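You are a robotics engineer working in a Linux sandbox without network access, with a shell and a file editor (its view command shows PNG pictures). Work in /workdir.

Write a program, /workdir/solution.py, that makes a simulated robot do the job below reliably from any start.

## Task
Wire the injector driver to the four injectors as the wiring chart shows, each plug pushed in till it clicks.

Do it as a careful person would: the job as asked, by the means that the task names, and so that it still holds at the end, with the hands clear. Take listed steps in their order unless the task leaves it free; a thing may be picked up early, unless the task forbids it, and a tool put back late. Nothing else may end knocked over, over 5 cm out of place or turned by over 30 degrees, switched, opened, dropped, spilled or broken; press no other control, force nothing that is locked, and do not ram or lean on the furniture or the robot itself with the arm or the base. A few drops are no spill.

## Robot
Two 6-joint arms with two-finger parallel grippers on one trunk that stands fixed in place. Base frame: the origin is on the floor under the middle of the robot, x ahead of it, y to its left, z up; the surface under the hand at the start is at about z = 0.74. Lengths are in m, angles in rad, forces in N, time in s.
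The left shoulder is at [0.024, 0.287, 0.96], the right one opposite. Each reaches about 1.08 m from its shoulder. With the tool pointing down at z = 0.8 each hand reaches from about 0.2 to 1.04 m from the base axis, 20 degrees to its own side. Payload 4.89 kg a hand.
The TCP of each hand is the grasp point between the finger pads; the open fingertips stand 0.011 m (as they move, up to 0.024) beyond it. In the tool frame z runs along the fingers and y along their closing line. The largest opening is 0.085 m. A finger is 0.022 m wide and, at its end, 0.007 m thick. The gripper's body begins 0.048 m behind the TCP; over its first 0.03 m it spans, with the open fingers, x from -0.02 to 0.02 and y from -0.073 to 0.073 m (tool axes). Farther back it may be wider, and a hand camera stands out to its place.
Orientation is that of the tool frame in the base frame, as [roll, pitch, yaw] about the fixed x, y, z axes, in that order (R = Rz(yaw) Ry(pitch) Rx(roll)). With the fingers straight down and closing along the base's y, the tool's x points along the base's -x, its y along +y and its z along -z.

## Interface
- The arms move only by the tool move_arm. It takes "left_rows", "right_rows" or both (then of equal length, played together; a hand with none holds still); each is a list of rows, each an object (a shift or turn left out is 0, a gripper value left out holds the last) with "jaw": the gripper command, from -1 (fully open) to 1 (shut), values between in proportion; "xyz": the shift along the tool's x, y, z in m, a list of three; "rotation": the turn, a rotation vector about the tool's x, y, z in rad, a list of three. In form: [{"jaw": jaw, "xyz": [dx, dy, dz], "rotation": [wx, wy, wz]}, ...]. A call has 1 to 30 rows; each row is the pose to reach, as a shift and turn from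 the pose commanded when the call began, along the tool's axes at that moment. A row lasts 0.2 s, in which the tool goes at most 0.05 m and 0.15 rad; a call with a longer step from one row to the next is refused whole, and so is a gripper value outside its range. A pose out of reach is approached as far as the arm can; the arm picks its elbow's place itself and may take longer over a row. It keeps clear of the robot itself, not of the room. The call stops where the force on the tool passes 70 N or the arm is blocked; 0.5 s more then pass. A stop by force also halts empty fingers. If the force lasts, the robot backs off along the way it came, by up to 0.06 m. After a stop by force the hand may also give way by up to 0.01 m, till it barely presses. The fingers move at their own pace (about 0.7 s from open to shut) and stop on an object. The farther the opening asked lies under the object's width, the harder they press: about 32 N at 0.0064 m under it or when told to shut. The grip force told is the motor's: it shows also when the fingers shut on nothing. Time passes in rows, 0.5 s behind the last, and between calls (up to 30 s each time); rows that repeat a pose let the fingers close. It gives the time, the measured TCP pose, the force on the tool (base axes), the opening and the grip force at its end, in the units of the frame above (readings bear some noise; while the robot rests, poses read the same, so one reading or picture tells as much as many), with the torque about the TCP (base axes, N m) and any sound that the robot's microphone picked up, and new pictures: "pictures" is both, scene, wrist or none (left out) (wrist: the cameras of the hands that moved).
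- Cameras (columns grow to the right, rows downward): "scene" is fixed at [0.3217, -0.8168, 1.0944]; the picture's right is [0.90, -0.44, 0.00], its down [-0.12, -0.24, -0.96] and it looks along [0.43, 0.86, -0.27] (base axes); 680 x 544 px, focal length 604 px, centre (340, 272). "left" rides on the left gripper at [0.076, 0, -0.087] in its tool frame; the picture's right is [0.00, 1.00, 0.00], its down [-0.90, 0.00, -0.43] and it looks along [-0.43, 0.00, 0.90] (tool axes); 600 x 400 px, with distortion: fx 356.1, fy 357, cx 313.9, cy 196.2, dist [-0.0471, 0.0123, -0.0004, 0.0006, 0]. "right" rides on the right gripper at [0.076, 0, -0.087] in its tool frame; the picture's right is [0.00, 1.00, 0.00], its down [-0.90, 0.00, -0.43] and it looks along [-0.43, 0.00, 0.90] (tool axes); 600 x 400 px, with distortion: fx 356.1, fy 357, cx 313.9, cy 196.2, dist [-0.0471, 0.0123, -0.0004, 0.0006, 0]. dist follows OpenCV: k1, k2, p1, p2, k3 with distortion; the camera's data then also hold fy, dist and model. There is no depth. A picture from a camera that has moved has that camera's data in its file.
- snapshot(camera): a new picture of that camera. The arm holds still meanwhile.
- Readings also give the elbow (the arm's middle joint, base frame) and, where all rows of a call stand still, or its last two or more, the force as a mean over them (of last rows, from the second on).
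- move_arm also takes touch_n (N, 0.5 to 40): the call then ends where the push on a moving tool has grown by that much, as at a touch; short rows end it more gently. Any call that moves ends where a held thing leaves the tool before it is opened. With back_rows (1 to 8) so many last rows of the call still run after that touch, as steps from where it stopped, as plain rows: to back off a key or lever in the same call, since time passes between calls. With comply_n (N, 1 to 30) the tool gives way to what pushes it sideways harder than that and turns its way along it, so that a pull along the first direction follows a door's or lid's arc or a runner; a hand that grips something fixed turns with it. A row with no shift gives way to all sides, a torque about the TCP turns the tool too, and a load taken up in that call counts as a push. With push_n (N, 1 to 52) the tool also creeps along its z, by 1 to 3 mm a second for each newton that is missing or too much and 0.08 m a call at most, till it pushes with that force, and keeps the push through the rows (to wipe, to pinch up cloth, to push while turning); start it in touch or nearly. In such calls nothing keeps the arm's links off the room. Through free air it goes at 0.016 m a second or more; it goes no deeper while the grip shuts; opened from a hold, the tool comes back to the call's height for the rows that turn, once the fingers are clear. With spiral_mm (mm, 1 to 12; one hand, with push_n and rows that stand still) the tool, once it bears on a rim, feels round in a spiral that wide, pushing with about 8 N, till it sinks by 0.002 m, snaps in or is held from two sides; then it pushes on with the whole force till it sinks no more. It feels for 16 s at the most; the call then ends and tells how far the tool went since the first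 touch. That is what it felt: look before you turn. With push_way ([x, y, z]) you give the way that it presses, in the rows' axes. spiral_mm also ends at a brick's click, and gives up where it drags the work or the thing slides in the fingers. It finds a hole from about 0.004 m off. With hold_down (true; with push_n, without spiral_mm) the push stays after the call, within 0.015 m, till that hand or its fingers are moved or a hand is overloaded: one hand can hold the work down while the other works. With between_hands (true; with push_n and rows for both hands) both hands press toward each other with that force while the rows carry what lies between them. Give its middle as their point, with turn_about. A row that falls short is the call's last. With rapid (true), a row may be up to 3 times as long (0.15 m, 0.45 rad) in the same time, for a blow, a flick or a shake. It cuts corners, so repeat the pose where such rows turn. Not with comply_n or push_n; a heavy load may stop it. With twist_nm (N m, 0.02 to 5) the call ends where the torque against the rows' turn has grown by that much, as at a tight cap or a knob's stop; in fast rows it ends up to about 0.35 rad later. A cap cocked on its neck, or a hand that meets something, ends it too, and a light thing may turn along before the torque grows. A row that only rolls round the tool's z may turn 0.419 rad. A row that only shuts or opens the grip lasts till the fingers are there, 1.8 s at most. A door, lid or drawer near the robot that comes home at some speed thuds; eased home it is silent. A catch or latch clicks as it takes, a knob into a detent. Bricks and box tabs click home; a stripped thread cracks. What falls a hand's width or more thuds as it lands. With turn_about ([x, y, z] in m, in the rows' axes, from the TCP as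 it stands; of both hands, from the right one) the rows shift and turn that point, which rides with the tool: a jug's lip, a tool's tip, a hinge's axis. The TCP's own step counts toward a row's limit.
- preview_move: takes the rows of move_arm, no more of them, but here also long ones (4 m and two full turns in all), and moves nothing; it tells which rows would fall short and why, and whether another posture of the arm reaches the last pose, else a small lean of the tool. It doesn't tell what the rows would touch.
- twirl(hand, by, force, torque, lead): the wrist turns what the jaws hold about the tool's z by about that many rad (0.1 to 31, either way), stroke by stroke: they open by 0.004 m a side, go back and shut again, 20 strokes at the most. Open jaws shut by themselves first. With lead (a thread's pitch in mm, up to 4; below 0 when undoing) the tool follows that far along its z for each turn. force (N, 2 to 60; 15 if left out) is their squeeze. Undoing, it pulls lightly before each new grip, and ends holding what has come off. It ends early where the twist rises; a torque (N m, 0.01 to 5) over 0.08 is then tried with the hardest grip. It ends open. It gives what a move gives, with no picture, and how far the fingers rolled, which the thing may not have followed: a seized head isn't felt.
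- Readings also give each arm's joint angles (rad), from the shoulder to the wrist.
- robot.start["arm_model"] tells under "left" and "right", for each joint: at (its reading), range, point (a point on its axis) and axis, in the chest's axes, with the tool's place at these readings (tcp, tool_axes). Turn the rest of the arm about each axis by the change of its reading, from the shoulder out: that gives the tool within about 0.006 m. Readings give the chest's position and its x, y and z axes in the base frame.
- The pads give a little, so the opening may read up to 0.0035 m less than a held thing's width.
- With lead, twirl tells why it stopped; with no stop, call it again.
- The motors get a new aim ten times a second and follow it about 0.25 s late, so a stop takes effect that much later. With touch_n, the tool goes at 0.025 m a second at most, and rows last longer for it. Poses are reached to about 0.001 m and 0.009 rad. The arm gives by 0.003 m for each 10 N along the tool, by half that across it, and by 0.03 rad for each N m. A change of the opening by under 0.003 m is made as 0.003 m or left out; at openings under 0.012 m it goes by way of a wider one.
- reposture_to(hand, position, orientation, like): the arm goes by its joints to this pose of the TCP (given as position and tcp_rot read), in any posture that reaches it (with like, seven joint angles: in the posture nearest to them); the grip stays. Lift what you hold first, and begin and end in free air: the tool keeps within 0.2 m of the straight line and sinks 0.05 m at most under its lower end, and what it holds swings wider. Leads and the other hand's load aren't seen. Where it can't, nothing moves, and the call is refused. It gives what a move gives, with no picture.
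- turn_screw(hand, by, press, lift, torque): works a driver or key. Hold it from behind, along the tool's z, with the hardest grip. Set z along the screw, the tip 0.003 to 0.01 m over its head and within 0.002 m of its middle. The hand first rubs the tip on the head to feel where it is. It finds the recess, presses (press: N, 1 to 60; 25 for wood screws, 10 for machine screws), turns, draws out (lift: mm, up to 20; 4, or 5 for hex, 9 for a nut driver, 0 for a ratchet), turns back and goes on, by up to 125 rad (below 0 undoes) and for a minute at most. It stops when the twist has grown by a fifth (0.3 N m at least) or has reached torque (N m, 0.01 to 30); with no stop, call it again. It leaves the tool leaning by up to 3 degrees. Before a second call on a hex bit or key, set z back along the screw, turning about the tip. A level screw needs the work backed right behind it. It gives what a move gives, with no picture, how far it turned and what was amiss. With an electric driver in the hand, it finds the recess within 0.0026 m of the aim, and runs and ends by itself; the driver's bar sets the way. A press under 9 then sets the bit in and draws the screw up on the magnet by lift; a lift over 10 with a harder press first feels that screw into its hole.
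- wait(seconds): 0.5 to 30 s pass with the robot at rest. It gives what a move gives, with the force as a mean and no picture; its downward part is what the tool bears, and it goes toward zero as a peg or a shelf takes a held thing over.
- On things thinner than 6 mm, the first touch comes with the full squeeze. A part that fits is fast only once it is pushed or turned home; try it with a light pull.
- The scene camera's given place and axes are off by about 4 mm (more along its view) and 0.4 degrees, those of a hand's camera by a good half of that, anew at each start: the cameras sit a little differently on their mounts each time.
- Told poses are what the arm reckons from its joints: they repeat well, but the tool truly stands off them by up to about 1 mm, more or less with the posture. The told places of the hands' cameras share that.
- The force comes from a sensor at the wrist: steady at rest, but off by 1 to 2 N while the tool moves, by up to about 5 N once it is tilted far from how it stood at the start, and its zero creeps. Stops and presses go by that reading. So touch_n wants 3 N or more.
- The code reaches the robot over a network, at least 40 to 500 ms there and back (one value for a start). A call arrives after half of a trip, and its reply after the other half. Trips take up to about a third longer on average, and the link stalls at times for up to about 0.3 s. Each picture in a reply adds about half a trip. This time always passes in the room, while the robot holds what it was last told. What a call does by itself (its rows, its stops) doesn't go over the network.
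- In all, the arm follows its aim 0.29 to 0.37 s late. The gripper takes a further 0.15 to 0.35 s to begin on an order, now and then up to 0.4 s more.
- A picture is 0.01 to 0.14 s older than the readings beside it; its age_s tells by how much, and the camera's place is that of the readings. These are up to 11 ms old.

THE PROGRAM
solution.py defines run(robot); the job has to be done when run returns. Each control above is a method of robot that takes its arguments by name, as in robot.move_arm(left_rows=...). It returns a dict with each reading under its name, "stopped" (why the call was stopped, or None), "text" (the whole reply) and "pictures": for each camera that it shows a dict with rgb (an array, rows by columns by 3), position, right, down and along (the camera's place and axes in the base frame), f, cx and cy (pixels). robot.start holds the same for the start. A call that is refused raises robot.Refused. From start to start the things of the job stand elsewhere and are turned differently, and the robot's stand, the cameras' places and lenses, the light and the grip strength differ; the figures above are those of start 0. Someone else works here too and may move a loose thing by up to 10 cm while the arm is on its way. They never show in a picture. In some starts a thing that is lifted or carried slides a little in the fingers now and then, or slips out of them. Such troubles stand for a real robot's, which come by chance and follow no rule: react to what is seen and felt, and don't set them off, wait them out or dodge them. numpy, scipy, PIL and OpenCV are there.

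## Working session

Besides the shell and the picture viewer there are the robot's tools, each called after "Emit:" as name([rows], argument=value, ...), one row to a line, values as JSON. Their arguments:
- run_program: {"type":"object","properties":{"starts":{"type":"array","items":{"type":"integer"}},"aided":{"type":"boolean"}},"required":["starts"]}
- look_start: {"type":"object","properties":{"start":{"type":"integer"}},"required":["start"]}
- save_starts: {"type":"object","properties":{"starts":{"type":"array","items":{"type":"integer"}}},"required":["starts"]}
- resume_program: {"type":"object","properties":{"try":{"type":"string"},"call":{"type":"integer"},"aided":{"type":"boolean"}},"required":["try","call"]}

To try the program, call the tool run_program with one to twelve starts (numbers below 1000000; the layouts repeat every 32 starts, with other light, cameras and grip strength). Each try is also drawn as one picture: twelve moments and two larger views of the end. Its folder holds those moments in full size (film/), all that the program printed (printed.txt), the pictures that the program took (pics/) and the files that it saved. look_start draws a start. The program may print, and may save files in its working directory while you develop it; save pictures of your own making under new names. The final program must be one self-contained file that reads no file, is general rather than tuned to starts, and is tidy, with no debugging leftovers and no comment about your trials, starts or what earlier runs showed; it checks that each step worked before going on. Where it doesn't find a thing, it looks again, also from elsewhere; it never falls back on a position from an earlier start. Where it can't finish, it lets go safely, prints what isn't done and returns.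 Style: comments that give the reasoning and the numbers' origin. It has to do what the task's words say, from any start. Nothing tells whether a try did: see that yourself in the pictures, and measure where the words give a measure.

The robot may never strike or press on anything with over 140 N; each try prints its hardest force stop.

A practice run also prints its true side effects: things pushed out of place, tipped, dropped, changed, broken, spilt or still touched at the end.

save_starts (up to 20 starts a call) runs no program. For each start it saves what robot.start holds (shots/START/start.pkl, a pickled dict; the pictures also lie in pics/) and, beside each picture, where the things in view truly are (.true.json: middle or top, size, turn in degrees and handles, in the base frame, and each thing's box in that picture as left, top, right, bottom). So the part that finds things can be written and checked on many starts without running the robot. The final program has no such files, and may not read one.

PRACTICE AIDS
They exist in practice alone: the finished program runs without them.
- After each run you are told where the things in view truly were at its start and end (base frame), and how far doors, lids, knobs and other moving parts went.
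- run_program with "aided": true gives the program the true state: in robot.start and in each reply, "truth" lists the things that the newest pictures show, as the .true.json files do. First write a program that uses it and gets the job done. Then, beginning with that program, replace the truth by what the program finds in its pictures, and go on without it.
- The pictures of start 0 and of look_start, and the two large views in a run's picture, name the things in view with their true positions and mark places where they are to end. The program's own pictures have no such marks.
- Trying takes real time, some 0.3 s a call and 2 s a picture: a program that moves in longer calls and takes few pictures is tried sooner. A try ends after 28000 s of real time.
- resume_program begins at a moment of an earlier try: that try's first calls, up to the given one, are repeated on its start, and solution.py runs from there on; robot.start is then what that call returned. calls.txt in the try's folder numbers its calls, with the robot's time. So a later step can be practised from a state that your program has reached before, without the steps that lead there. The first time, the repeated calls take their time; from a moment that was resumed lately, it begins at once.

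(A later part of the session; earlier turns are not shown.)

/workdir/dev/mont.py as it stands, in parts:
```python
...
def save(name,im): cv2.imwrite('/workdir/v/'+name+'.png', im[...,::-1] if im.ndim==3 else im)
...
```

Emit:
run_program(starts=[154,155,156,157,158,159,160,161,162,163,164,165])

```text
start 154: the program ran to its end; ended at 460 s after 356 calls; force stops 0; side effects: none; picture: runs/029_start154/film.png
truly, at the start (base frame, m): red injector lead middle [0.629, -0.028, 0.743]; red round plug middle [0.572, 0.223, 0.748], turned 14.0 degrees; red square plug middle [0.686, -0.278, 0.748], turned -167.0 degrees; yellow injector lead middle [0.566, -0.106, 0.743]; yellow round plug middle [0.526, 0.147, 0.747], turned 22.0 degrees; yellow square plug middle [0.564, -0.362, 0.748], turned 178.0 degrees; green injector lead middle [0.763, 0.0, 0.743]; green round plug middle [0.778, 0.256, 0.748], turned -6.0 degrees; green square plug middle [0.767, -0.257, 0.748], turned -178.0 degrees; blue injector lead middle [0.718, -0.222, 0.743]; blue round plug middle [0.651, 0.026, 0.748], turned 16.0 degrees; blue square plug middle [0.788, -0.47, 0.748], turned -164.0 degrees
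truly, at the end (base frame, m): red injector lead middle [0.694, -0.041, 0.787]; red round plug middle [0.801, 0.102, 0.785], turned -90.0 degrees; red square plug middle [0.801, -0.179, 0.868], turned -90.0 degrees; yellow injector lead middle [0.708, -0.118, 0.793]; yellow round plug middle [0.801, 0.054, 0.785], turned -90.0 degrees; yellow square plug middle [0.801, -0.287, 0.868], turned -91.0 degrees; green injector lead middle [0.709, -0.174, 0.794]; green round plug middle [0.801, 0.006, 0.785], turned -90.0 degrees; green square plug middle [0.801, -0.341, 0.868], turned -91.0 degrees; blue injector lead middle [0.68, -0.143, 0.788]; blue round plug middle [0.801, -0.042, 0.785], turned -90.0 degrees; blue square plug middle [0.801, -0.233, 0.868], turned -90.0 degrees; small drive hub middle [0.755, -0.715, 0.759], turned -90.0 degrees; large pilot ring middle [0.845, -0.715, 0.751], turned -90.0 degrees; red outlet cap middle [0.733, 0.52, 0.752], turned -90.0 degrees; seal tin middle [0.665, -0.78, 0.753], turned -90.0 degrees
All eight plugs have clicked and are home.

start 155: the program ran to its end; ended at 420 s after 326 calls; force stops 0; side effects: none; picture: runs/029_start155/film.png
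truly, at the start (base frame, m): red injector lead middle [0.733, 0.091, 0.743]; red round plug middle [0.693, 0.346, 0.748], turned 9.0 degrees; red square plug middle [0.772, -0.163, 0.748], turned -171.0 degrees; yellow injector lead middle [0.654, -0.106, 0.744]; yellow round plug middle [0.754, 0.118, 0.748], turned -40.0 degrees; yellow square plug middle [0.636, -0.358, 0.748], turned -178.0 degrees; green injector lead middle [0.633, 0.05, 0.743]; green round plug middle [0.603, 0.306, 0.748], turned 5.0 degrees; green square plug middle [0.665, -0.205, 0.748], turned -173.0 degrees; blue injector lead middle [0.564, 0.061, 0.743]; blue round plug middle [0.558, 0.319, 0.748], turned 1.0 degrees; blue square plug middle [0.57, -0.196, 0.748], turned -179.0 degrees; small drive hub middle [0.755, -0.615, 0.759], turned -90.0 degrees
truly, at the end (base frame, m): red injector lead middle [0.697, 0.059, 0.784]; red round plug middle [0.801, 0.202, 0.785], turned -90.0 degrees; red square plug middle [0.801, -0.079, 0.868], turned -90.0 degrees; yellow injector lead middle [0.707, -0.017, 0.795]; yellow round plug middle [0.801, 0.154, 0.785], turned -90.0 degrees; yellow square plug middle [0.801, -0.187, 0.868], turned -90.0 degrees; green injector lead middle [0.704, -0.072, 0.804]; green round plug middle [0.801, 0.106, 0.785], turned -90.0 degrees; green square plug middle [0.801, -0.241, 0.868], turned -91.0 degrees; blue injector lead middle [0.68, -0.043, 0.789]; blue round plug middle [0.801, 0.058, 0.785], turned -90.0 degrees; blue square plug middle [0.801, -0.133, 0.868], turned -90.0 degrees; yellow inlet cap middle [0.733, 0.565, 0.749], turned -90.0 degrees; small drive hub middle [0.755, -0.615, 0.759], turned -90.0 degrees; brass restrictor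 middle [0.808, 0.589, 0.757], turned -90.0 degrees; red outlet cap middle [0.675, 0.62, 0.752], turned -90.0 degrees
All eight plugs have clicked and are home.

start 156: the program ran to its end; ended at 466 s after 330 calls; force stops 0; side effects: none; picture: runs/029_start156/film.png
truly, at the start (base frame, m): red injector lead middle [0.645, -0.092, 0.743]; red round plug middle [0.665, 0.165, 0.748], turned -4.0 degrees; red square plug middle [0.625, -0.348, 0.748], turned 176.0 degrees; yellow injector lead middle [0.49, 0.051, 0.743]; yellow round plug middle [0.471, 0.308, 0.748], turned 4.0 degrees; yellow square plug middle [0.508, -0.205, 0.748], turned -176.0 degrees; green injector lead middle [0.603, 0.088, 0.743]; green round plug middle [0.571, 0.343, 0.748], turned 8.0 degrees; green square plug middle [0.622, -0.168, 0.748], turned -179.0 degrees; blue injector lead middle [0.566, 0.017, 0.743]; blue round plug middle [0.519, 0.27, 0.748], turned 10.0 degrees; blue square plug middle [0.612, -0.236, 0.748], turned -170.0 degrees
truly, at the end (base frame, m): red injector lead middle [0.598, 0.057, 0.782]; red round plug middle [0.701, 0.202, 0.785], turned -90.0 degrees; red square plug middle [0.701, -0.079, 0.868], turned -90.0 degrees; yellow injector lead middle [0.605, -0.017, 0.797]; yellow round plug middle [0.701, 0.154, 0.785], turned -90.0 degrees; yellow square plug middle [0.701, -0.187, 0.868], turned -91.0 degrees; green injector lead middle [0.606, -0.073, 0.799]; green round plug middle [0.701, 0.106, 0.785], turned -90.0 degrees; green square plug middle [0.701, -0.241, 0.868], turned -90.0 degrees; blue injector lead middle [0.58, -0.043, 0.79]; blue round plug middle [0.701, 0.058, 0.785], turned -90.0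 degrees; blue square plug middle [0.701, -0.133, 0.868], turned -90.0 degrees; yellow inlet cap middle [0.633, 0.565, 0.749], turned -90.0 degrees; small drive hub middle [0.655, -0.615, 0.759], turned -90.0 degrees; brass restrictor middle [0.708, 0.589, 0.757], turned -90.0 degrees; red outlet cap middle [0.575, 0.62, 0.752], turned -90.0 degrees
All eight plugs have clicked and are home.

start 157: the program ran to its end; ended at 536 s after 426 calls; force stops 0; side effects: none; picture: runs/029_start157/film.png
truly, at the start (base frame, m): red injector lead middle [0.758, 0.014, 0.743]; red round plug middle [0.752, 0.271, 0.748], turned 1.0 degrees; red square plug middle [0.764, -0.243, 0.748], turned -179.0 degrees; yellow injector lead middle [0.726, -0.169, 0.747]; yellow round plug middle [0.776, 0.083, 0.748], turned 33.0 degrees; yellow square plug middle [0.668, -0.419, 0.749], turned -84.0 degrees; green injector lead middle [0.811, -0.095, 0.743]; green round plug middle [0.79, 0.162, 0.748], turned 5.0 degrees; green square plug middle [0.832, -0.351, 0.748], turned -175.0 degrees; blue injector lead middle [0.72, -0.085, 0.743]; blue round plug middle [0.704, 0.167, 0.748], turned -7.0 degrees; blue square plug middle [0.751, -0.337, 0.748], turned 179.0 degrees
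truly, at the end (base frame, m): red injector lead middle [0.746, 0.009, 0.785]; red round plug middle [0.851, 0.152, 0.785], turned -90.0 degrees; red square plug middle [0.851, -0.129, 0.868], turned -90.0 degrees; yellow injector lead middle [0.757, -0.068, 0.794]; yellow round plug middle [0.851, 0.104, 0.785], turned -90.0 degrees; yellow square plug middle [0.851, -0.237, 0.868], turned -91.0 degrees; green injector lead middle [0.758, -0.124, 0.795]; green round plug middle [0.851, 0.056, 0.785], turned -90.0 degrees; green square plug middle [0.851, -0.291, 0.868], turned -91.0 degrees; blue injector lead middle [0.73, -0.093, 0.789]; blue round plug middle [0.851, 0.008, 0.785], turned -90.0 degrees; blue square plug middle [0.851, -0.183, 0.868], turned -90.0 degrees; small drive hub middle [0.805, -0.665, 0.759], turned -90.0 degrees; large pilot ring middle [0.895, -0.665, 0.751], turned -90.0 degrees; seal tin middle [0.715, -0.73, 0.753], turned -90.0 degrees; large drive hub middle [0.805, -0.765, 0.761], turned -90.0 degrees
All eight plugs have clicked and are home.

start 158: the program ran to its end; ended at 568 s after 343 calls; force stops 0; side effects: none; picture: runs/029_start158/film.png
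truly, at the start (base frame, m): red injector lead middle [0.703, 0.069, 0.743]; red round plug middle [0.695, 0.326, 0.748], turned -3.0 degrees; red square plug middle [0.714, -0.187, 0.748], turned -178.0 degrees; yellow injector lead middle [0.698, 0.087, 0.745]; yellow round plug middle [0.745, 0.338, 0.748], turned 0.0 degrees; yellow square plug middle [0.613, -0.155, 0.748], turned 164.0 degrees; green injector lead middle [0.772, -0.012, 0.743]; green round plug middle [0.754, 0.245, 0.748], turned 4.0 degrees; green square plug middle [0.79, -0.269, 0.748], turned -176.0 degrees; blue injector lead middle [0.659, 0.005, 0.743]; blue round plug middle [0.647, 0.26, 0.748], turned 3.0 degrees; blue square plug middle [0.674, -0.25, 0.748], turned 178.0 degrees; yellow inlet cap middle [0.783, 0.565, 0.749], turned -90.0 degrees; red outlet cap middle [0.725, 0.62, 0.752], turned -90.0 degrees; red outlet cap middle [0.783, 0.62, 0.752], turned -90.0 degrees; brass restrictor middle [0.858, 0.589, 0.757], turned -90.0 degrees
truly, at the end (base frame, m): red injector lead middle [0.746, 0.059, 0.785]; red round plug middle [0.851, 0.202, 0.786], turned -90.0 degrees; red square plug middle [0.851, -0.079, 0.868], turned -90.0 degrees; yellow injector lead middle [0.757, -0.017, 0.793]; yellow round plug middle [0.851, 0.154, 0.785], turned -90.0 degrees; yellow square plug middle [0.851, -0.187, 0.868], turned -91.0 degrees; green injector lead middle [0.759, -0.074, 0.793]; green round plug middle [0.851, 0.106, 0.785], turned -90.0 degrees; green square plug middle [0.851, -0.241, 0.868], turned -91.0 degrees; blue injector lead middle [0.73, -0.044, 0.789]; blue round plug middle [0.851, 0.058, 0.785], turned -90.0 degrees; blue square plug middle [0.851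, -0.133, 0.868], turned -90.0 degrees; small drive hub middle [0.805, -0.615, 0.759], turned -90.0 degrees; large pilot ring middle [0.895, -0.615, 0.751], turned -90.0 degrees; red outlet cap middle [0.725, 0.62, 0.752], turned -90.0 degrees; copper seal ring middle [0.902, 0.589, 0.764], turned -90.0 degrees
Once more with the yellow lead: a plug has slid in the fingers.
All eight plugs have clicked and are home.

start 159: the program ran to its end; ended at 434 s after 359 calls; force stops 0; side effects: none; picture: runs/029_start159/film.png
truly, at the start (base frame, m): red injector lead middle [0.569, 0.059, 0.745]; red round plug middle [0.593, 0.315, 0.748], turned -2.0 degrees; red square plug middle [0.57, -0.197, 0.748], turned -167.0 degrees; yellow injector lead middle [0.467, 0.027, 0.743]; yellow round plug middle [0.464, 0.284, 0.748], turned 1.0 degrees; yellow square plug middle [0.471, -0.23, 0.748], turned -179.0 degrees; green injector lead middle [0.663, 0.1, 0.743]; green round plug middle [0.684, 0.357, 0.748], turned -6.0 degrees; green square plug middle [0.664, -0.157, 0.748], turned -177.0 degrees; blue injector lead middle [0.625, -0.154, 0.743]; blue round plug middle [0.551, 0.093, 0.748], turned 16.0 degrees; blue square plug middle [0.691, -0.403, 0.748], turned -165.0 degrees; yellow inlet cap middle [0.633, 0.565, 0.749], turned -90.0 degrees; brass restrictor middle [0.708, 0.589, 0.757], turned -90.0 degrees; copper seal ring middle [0.752, 0.589, 0.764], turned -90.0 degrees; red outlet cap middle [0.575, 0.62, 0.752], turned -90.0 degrees
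truly, at the end (base frame, m): red injector lead middle [0.598, 0.06, 0.783]; red round plug middle [0.701, 0.202, 0.785], turned -90.0 degrees; red square plug middle [0.701, -0.079, 0.868], turned -90.0 degrees; yellow injector lead middle [0.605, -0.017, 0.796]; yellow round plug middle [0.701, 0.154, 0.785], turned -90.0 degrees; yellow square plug middle [0.701, -0.187, 0.868], turned -91.0 degrees; green injector lead middle [0.609, -0.074, 0.793]; green round plug middle [0.701, 0.106, 0.785], turned -90.0 degrees; green square plug middle [0.701, -0.241, 0.868], turned -91.0 degrees; blue injector lead middle [0.58, -0.043, 0.789]; blue round plug middle [0.701, 0.058, 0.785], turned -90.0 degrees; blue square plug middle [0.701, -0.133, 0.868], turned -90.0 degrees; small drive hub middle [0.655, -0.615, 0.759], turned -90.0 degrees; large pilot ring middle [0.745, -0.615, 0.751], turned -90.0 degrees; seal tin middle [0.565, -0.68, 0.753], turned -90.0 degrees; large drive hub middle [0.655, -0.715, 0.761], turned -90.0 degrees
All eight plugs have clicked and are home.

start 160: the program ran to its end; ended at 411 s after 311 calls; force stops 0; side effects: none; picture: runs/029_start160/film.png
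truly, at the start (base frame, m): red injector lead middle [0.679, 0.026, 0.744]; red round plug middle [0.598, 0.265, 0.748], turned 12.0 degrees; red square plug middle [0.715, -0.212, 0.748], turned 164.0 degrees; yellow injector lead middle [0.595, -0.088, 0.743]; yellow round plug middle [0.603, 0.17, 0.748], turned -2.0 degrees; yellow square plug middle [0.586, -0.345, 0.748], turned 178.0 degrees; green injector lead middle [0.786, -0.007, 0.743]; green round plug middle [0.784, 0.251, 0.748], turned 0.0 degrees; green square plug middle [0.787, -0.264, 0.748], turned -180.0 degrees; blue injector lead middle [0.672, 0.023, 0.743]; blue round plug middle [0.7, 0.279, 0.748], turned -7.0 degrees; blue square plug middle [0.639, -0.232, 0.748], turned 173.0 degrees; yellow inlet cap middle [0.733, 0.515, 0.749], turned -90.0 degrees
truly, at the end (base frame, m): red injector lead middle [0.698, 0.005, 0.782]; red round plug middle [0.801, 0.152, 0.785], turned -90.0 degrees; red square plug middle [0.801, -0.129, 0.868], turned -90.0 degrees; yellow injector lead middle [0.705, -0.067, 0.798]; yellow round plug middle [0.801, 0.104, 0.785], turned -89.0 degrees; yellow square plug middle [0.801, -0.237, 0.868], turned -91.0 degrees; green injector lead middle [0.706, -0.123, 0.8]; green round plug middle [0.801, 0.056, 0.785], turned -90.0 degrees; green square plug middle [0.801, -0.291, 0.868], turned -90.0 degrees; blue injector lead middle [0.68, -0.093, 0.791]; blue round plug middle [0.801, 0.008, 0.785], turned -90.0 degrees; blue square plug middle [0.801, -0.183, 0.868], turned -90.0 degrees; small drive hub middle [0.755, -0.665, 0.759], turned -90.0 degrees; large pilot ring middle [0.845, -0.665, 0.751], turned -90.0 degrees; seal tin middle [0.665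, -0.73, 0.753], turned -90.0 degrees; parts rack middle [0.83, 0.585, 0.753], turned -90.0 degrees
All eight plugs have clicked and are home.

start 161: the program ran to its end; ended at 608 s after 371 calls; force stops 0; side effects: none; picture: runs/029_start161/film.png
truly, at the start (base frame, m): red injector lead middle [0.766, 0.043, 0.743]; red round plug middle [0.796, 0.298, 0.748], turned -7.0 degrees; red square plug middle [0.734, -0.212, 0.748], turned 178.0 degrees; yellow injector lead middle [0.608, -0.054, 0.743]; yellow round plug middle [0.604, 0.204, 0.748], turned 1.0 degrees; yellow square plug middle [0.61, -0.311, 0.748], turned -179.0 degrees; green injector lead middle [0.761, -0.043, 0.745]; green round plug middle [0.727, 0.197, 0.748], turned -17.0 degrees; green square plug middle [0.819, -0.284, 0.748], turned 176.0 degrees; blue injector lead middle [0.807, -0.165, 0.743]; blue round plug middle [0.833, 0.092, 0.748], turned -6.0 degrees; blue square plug middle [0.781, -0.42, 0.748], turned 174.0 degrees
truly, at the end (base frame, m): red injector lead middle [0.744, 0.009, 0.787]; red round plug middle [0.851, 0.152, 0.785], turned -90.0 degrees; red square plug middle [0.851, -0.129, 0.868], turned -90.0 degrees; yellow injector lead middle [0.754, -0.067, 0.8]; yellow round plug middle [0.851, 0.104, 0.785], turned -90.0 degrees; yellow square plug middle [0.851, -0.237, 0.868], turned -90.0 degrees; green injector lead middle [0.759, -0.124, 0.793]; green round plug middle [0.851, 0.056, 0.785], turned -90.0 degrees; green square plug middle [0.851, -0.291, 0.868], turned -91.0 degrees; blue injector lead middle [0.732, -0.094, 0.785]; blue round plug middle [0.851, 0.008, 0.785], turned -90.0 degrees; blue square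 plug middle [0.851, -0.183, 0.868], turned -90.0 degrees; small drive hub middle [0.805, -0.665, 0.759], turned -90.0 degrees; large pilot ring middle [0.895, -0.665, 0.751], turned -90.0 degrees; seal tin middle [0.715, -0.73, 0.753], turned -90.0 degrees; large drive hub middle [0.805, -0.765, 0.761], turned -90.0 degrees
All eight plugs have clicked and are home.

start 162: the program ran to its end; ended at 436 s after 317 calls; force stops 0; side effects: none; picture: runs/029_start162/film.png
truly, at the start (base frame, m): red injector lead middle [0.662, 0.118, 0.743]; red round plug middle [0.647, 0.368, 0.748], turned -14.0 degrees; red square plug middle [0.678, -0.133, 0.748], turned 179.0 degrees; yellow injector lead middle [0.573, 0.128, 0.743]; yellow round plug middle [0.565, 0.385, 0.748], turned 2.0 degrees; yellow square plug middle [0.581, -0.129, 0.748], turned -178.0 degrees; green injector lead middle [0.749, -0.011, 0.743]; green round plug middle [0.765, 0.246, 0.748], turned -3.0 degrees; green square plug middle [0.734, -0.268, 0.748], turned 177.0 degrees; blue injector lead middle [0.668, 0.049, 0.744]; blue round plug middle [0.702, 0.302, 0.748], turned -15.0 degrees; blue square plug middle [0.668, -0.207, 0.748], turned -179.0 degrees; yellow inlet cap middle [0.733, 0.615, 0.749], turned -90.0 degrees; red outlet cap middle [0.675, 0.67, 0.752], turned -90.0 degrees; brass restrictor middle [0.808, 0.639, 0.757], turned -90.0 degrees; red outlet cap middle [0.733, 0.67, 0.752], turned -90.0 degrees
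truly, at the end (base frame, m): red injector lead middle [0.695, 0.109, 0.785]; red round plug middle [0.801, 0.252, 0.785], turned -90.0 degrees; red square plug middle [0.801, -0.029, 0.868], turned -90.0 degrees; yellow injector lead middle [0.701, 0.031, 0.803]; yellow round plug middle [0.801, 0.204, 0.785], turned -90.0 degrees; yellow square plug middle [0.801, -0.137, 0.868], turned -90.0 degrees; green injector lead middle [0.703, -0.022, 0.808]; green round plug middle [0.801, 0.156, 0.785], turned -90.0 degrees; green square plug middle [0.801, -0.191, 0.868], turned -91.0 degrees; blue injector lead middle [0.682, 0.006, 0.785]; blue round plug middle [0.801, 0.108, 0.785], turned -90.0 degrees; blue square plug middle [0.801, -0.083, 0.868], turned -90.0 degrees; yellow inlet cap middle [0.733, 0.615, 0.749], turned -90.0 degrees; small drive hub middle [0.755, -0.565, 0.759], turned -90.0 degrees; brass restrictor middle [0.808, 0.639, 0.757], turned -90.0 degrees; large pilot ring middle [0.845, -0.565, 0.751], turned -90.0 degrees
All eight plugs have clicked and are home.

start 163: the program ran to its end; ended at 412 s after 320 calls; force stops 0; side effects: none; picture: runs/029_start163/film.png
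truly, at the start (base frame, m): red injector lead middle [0.745, -0.144, 0.743]; red round plug middle [0.755, 0.113, 0.748], turned -2.0 degrees; red square plug middle [0.734, -0.401, 0.748], turned 178.0 degrees; yellow injector lead middle [0.659, -0.272, 0.743]; yellow round plug middle [0.648, -0.015, 0.748], turned 3.0 degrees; yellow square plug middle [0.673, -0.529, 0.748], turned -177.0 degrees; green injector lead middle [0.827, -0.125, 0.743]; green round plug middle [0.851, 0.131, 0.748], turned -5.0 degrees; green square plug middle [0.803, -0.381, 0.748], turned 175.0 degrees; blue injector lead middle [0.684, -0.053, 0.743]; blue round plug middle [0.691, 0.205, 0.748], turned -3.0 degrees; blue square plug middle [0.7, -0.308, 0.748], turned -170.0 degrees
truly, at the end (base frame, m): red injector lead middle [0.748, -0.092, 0.782]; red round plug middle [0.851, 0.052, 0.785], turned -90.0 degrees; red square plug middle [0.851, -0.229, 0.868], turned -90.0 degrees; yellow injector lead middle [0.755, -0.166, 0.797]; yellow round plug middle [0.851, 0.004, 0.785], turned -90.0 degrees; yellow square plug middle [0.851, -0.337, 0.868], turned -91.0 degrees; green injector lead middle [0.756, -0.222, 0.799]; green round plug middle [0.851, -0.044, 0.785], turned -90.0 degrees; green square plug middle [0.851, -0.391, 0.868], turned -91.0 degrees; blue injector lead middle [0.73, -0.192, 0.791]; blue round plug middle [0.851, -0.092, 0.785], turned -90.0 degrees; blue square plug middle [0.851, -0.283, 0.868], turned -90.0 degrees; yellow inlet cap middle [0.783, 0.415, 0.749], turned -90.0 degrees; small drive hub middle [0.805, -0.765, 0.759], turned -90.0 degrees; brass restrictor middle [0.858, 0.439, 0.757], turned -90.0 degrees; large pilot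 ring middle [0.895, -0.765, 0.751], turned -90.0 degrees
All eight plugs have clicked and are home.

start 164: the program ran to its end; ended at 487 s after 338 calls; force stops 0; side effects: none; picture: runs/029_start164/film.png
truly, at the start (base frame, m): red injector lead middle [0.799, -0.079, 0.743]; red round plug middle [0.793, 0.179, 0.748], turned 2.0 degrees; red square plug middle [0.805, -0.336, 0.748], turned -179.0 degrees; yellow injector lead middle [0.677, -0.248, 0.743]; yellow round plug middle [0.623, 0.004, 0.748], turned 12.0 degrees; yellow square plug middle [0.729, -0.499, 0.748], turned -169.0 degrees; green injector lead middle [0.762, -0.156, 0.743]; green round plug middle [0.702, 0.089, 0.748], turned 29.0 degrees; green square plug middle [0.761, -0.411, 0.748], turned 177.0 degrees; blue injector lead middle [0.692, -0.202, 0.744]; blue round plug middle [0.691, 0.053, 0.748], turned 6.0 degrees; blue square plug middle [0.664, -0.456, 0.748], turned 177.0 degrees
truly, at the end (base frame, m): red injector lead middle [0.746, -0.092, 0.783]; red round plug middle [0.851, 0.052, 0.785], turned -90.0 degrees; red square plug middle [0.851, -0.229, 0.868], turned -90.0 degrees; yellow injector lead middle [0.754, -0.167, 0.801]; yellow round plug middle [0.851, 0.004, 0.785], turned -90.0 degrees; yellow square plug middle [0.851, -0.337, 0.868], turned -91.0 degrees; green injector lead middle [0.752, -0.222, 0.807]; green round plug middle [0.851, -0.044, 0.785], turned -90.0 degrees; blue injector lead middle [0.732, -0.193, 0.785]; blue round plug middle [0.851, -0.092, 0.785], turned -90.0 degrees; blue square plug middle [0.851, -0.283, 0.868], turned -90.0 degrees; small drive hub middle [0.805, -0.765, 0.759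], turned -90.0 degrees; large pilot ring middle [0.895, -0.765, 0.751], turned -90.0 degrees; seal tin middle [0.715, -0.83, 0.753], turned -90.0 degrees; large drive hub middle [0.805, -0.865, 0.761], turned -90.0 degrees
All eight plugs have clicked and are home.

start 165: the program ran to its end; ended at 551 s after 418 calls; force stops 0; side effects: none; picture: runs/029_start165/film.png
truly, at the start (base frame, m): red injector lead middle [0.826, -0.265, 0.743]; red round plug middle [0.827, -0.012, 0.748], turned -9.0 degrees; red square plug middle [0.823, -0.519, 0.748], turned 176.0 degrees; yellow injector lead middle [0.692, -0.25, 0.744]; yellow round plug middle [0.645, 0.003, 0.748], turned 15.0 degrees; yellow square plug middle [0.722, -0.505, 0.748], turned -174.0 degrees; green injector lead middle [0.84, -0.104, 0.744]; green round plug middle [0.852, 0.153, 0.748], turned -4.0 degrees; green square plug middle [0.815, -0.358, 0.748], turned 175.0 degrees; blue injector lead middle [0.667, -0.164, 0.743]; blue round plug middle [0.663, 0.093, 0.748], turned 1.0 degrees; blue square plug middle [0.671, -0.421, 0.748], turned -179.0 degrees; yellow inlet cap middle [0.783, 0.415, 0.749], turned -90.0 degrees; red outlet cap middle [0.725, 0.47, 0.752], turned -90.0 degrees; red outlet cap middle [0.783, 0.47, 0.752], turned -90.0 degrees; brass restrictor middle [0.858, 0.439, 0.757], turned -90.0 degrees
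truly, at the end (base frame, m): red injector lead middle [0.746, -0.091, 0.785]; red round plug middle [0.851, 0.052, 0.785], turned -90.0 degrees; red square plug middle [0.851, -0.229, 0.868], turned -90.0 degrees; yellow injector lead middle [0.757, -0.167, 0.794]; yellow round plug middle [0.851, 0.004, 0.785], turned -90.0 degrees; yellow square plug middle [0.851, -0.337, 0.868], turned -91.0 degrees; green injector lead middle [0.759, -0.224, 0.795]; green round plug middle [0.851, -0.044, 0.785], turned -90.0 degrees; green square plug middle [0.851, -0.391, 0.868], turned -91.0 degrees; blue injector lead middle [0.73, -0.193, 0.789]; blue round plug middle [0.851, -0.092, 0.785], turned -90.0 degrees; blue square plug middle [0.851, -0.283, 0.868], turned -90.0 degrees; yellow inlet cap middle [0.783, 0.415, 0.749], turned -90.0 degrees; small drive hub middle [0.805, -0.765, 0.759], turned -90.0 degrees; brass restrictor middle [0.858, 0.439, 0.757], turned -90.0 degrees; large pilot ring middle [0.895, -0.765, 0.751], turned -90.0 degrees
All eight plugs have clicked and are home.
```

```bash
cd /workdir && cp solution.py old/final_b.py && ls runs/029_start164 runs/029_start164/film && ls runs/029_start164/pics | tail -8 && for r in runs/029_*; do echo $r snaps $(grep -c snap $r/calls.txt) pops $(grep -c pop $r/calls.txt) thuds $(grep -c thud $r/calls.txt); done; tail -5 runs/029_start164/calls.txt
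```

```text
runs/029_start164:
calls.txt
film
film.png
pics
printed.txt
solution.py

runs/029_start164/film:
00_0s.png
01_24s.png
02_49s.png
03_80s.png
04_106s.png
05_133s.png
06_158s.png
07_199s.png
08_250s.png
09_319s.png
10_397s.png
11_487s.png
342_right.json
342_right.png
359_left.json
359_left.png
377_right.json
377_right.png
378_left.json
378_left.png
runs/029_start154 snaps 70 pops 0 thuds 0
runs/029_start155 snaps 62 pops 0 thuds 0
runs/029_start156 snaps 63 pops 0 thuds 0
runs/029_start157 snaps 86 pops 0 thuds 0
runs/029_start158 snaps 64 pops 0 thuds 0
runs/029_start159 snaps 70 pops 0 thuds 0
runs/029_start160 snaps 58 pops 0 thuds 0
runs/029_start161 snaps 73 pops 0 thuds 0
runs/029_start162 snaps 58 pops 0 thuds 0
runs/029_start163 snaps 58 pops 0 thuds 0
runs/029_start164 snaps 63 pops 0 thuds 0
runs/029_start165 snaps 82 pops 0 thuds 0
334 480.6 s move_arm
335 480.9 s snapshot
336 481.3 s snapshot
337 483.5 s move_arm
338 487.2 s move_arm
```

View /workdir/runs/029_start164/film.png

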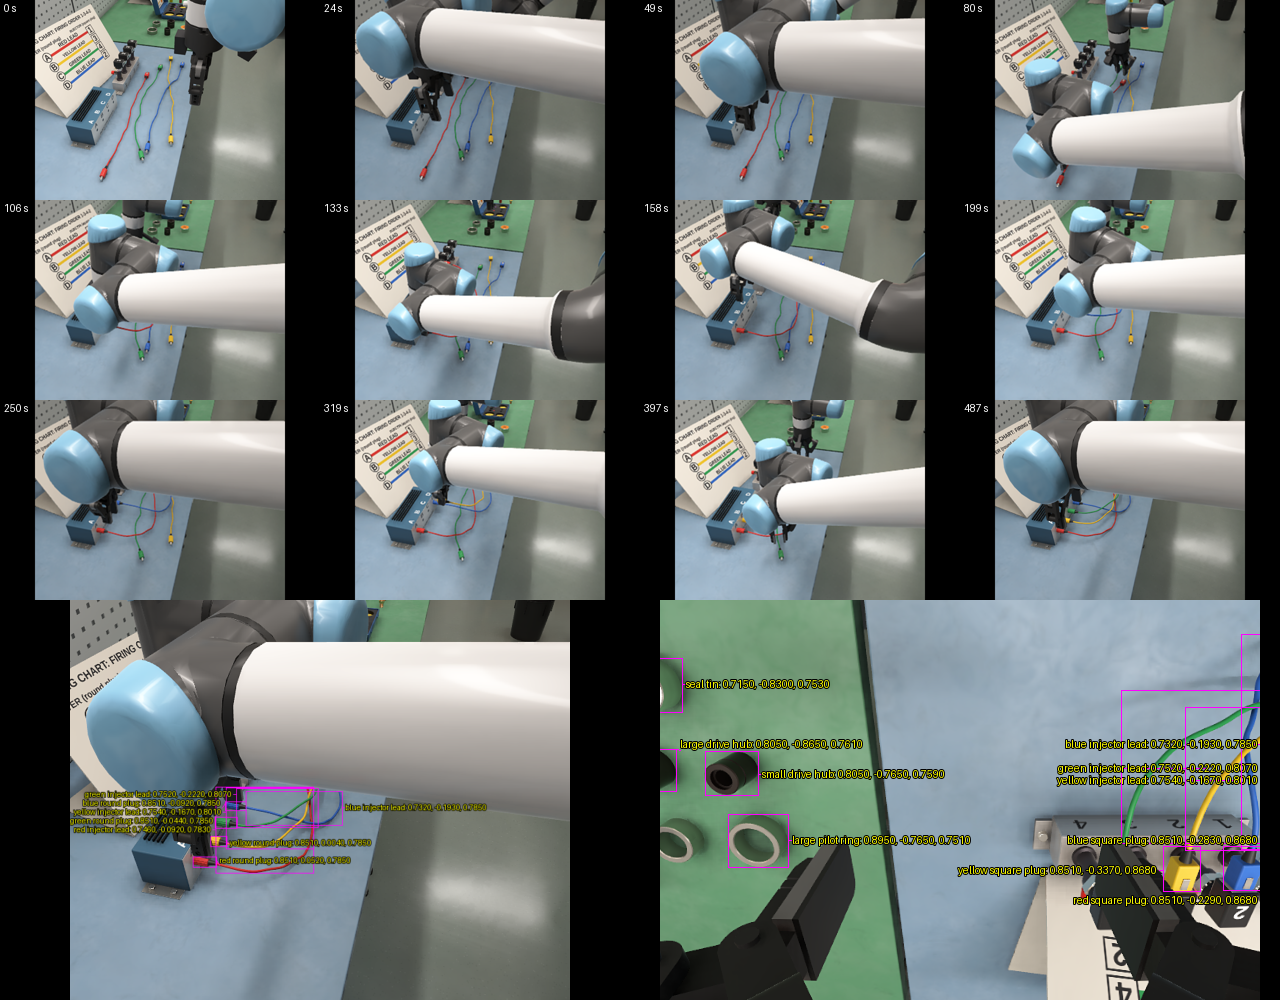

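```bash
cd /workdir && cat > dev/last.py <<'E'
import sys,glob,os
from PIL import Image, ImageDraw
runs=sys.argv[1:]
W,H=(600,400) if len(runs)<=2 else (420,280)
cols=2 if len(runs)<=2 else 4
rows=(2*len(runs)+cols-1)//cols
im=Image.new('RGB',(W*cols,H*rows))
k=0
for r in runs:
    for h in ('left','right'):
        f=sorted(glob.glob(f'/workdir/runs/{r}/pics/*_{h}.png'),key=lambda p:int(os.path.basename(p).split('_')[0]))[-1]
        p=Image.open(f).convert('RGB')
        if len(runs)>2: p=p.crop((90,20,510,300))
        ImageDraw.Draw(p).text((3,3),r,fill=(255,0,255))
        im.paste(p,(W*(k%cols),H*(k//cols)));k+=1
im.save('/workdir/v/last.png')
E
python dev/last.py 029_start164 029_start158
```

```text
(no output)
```

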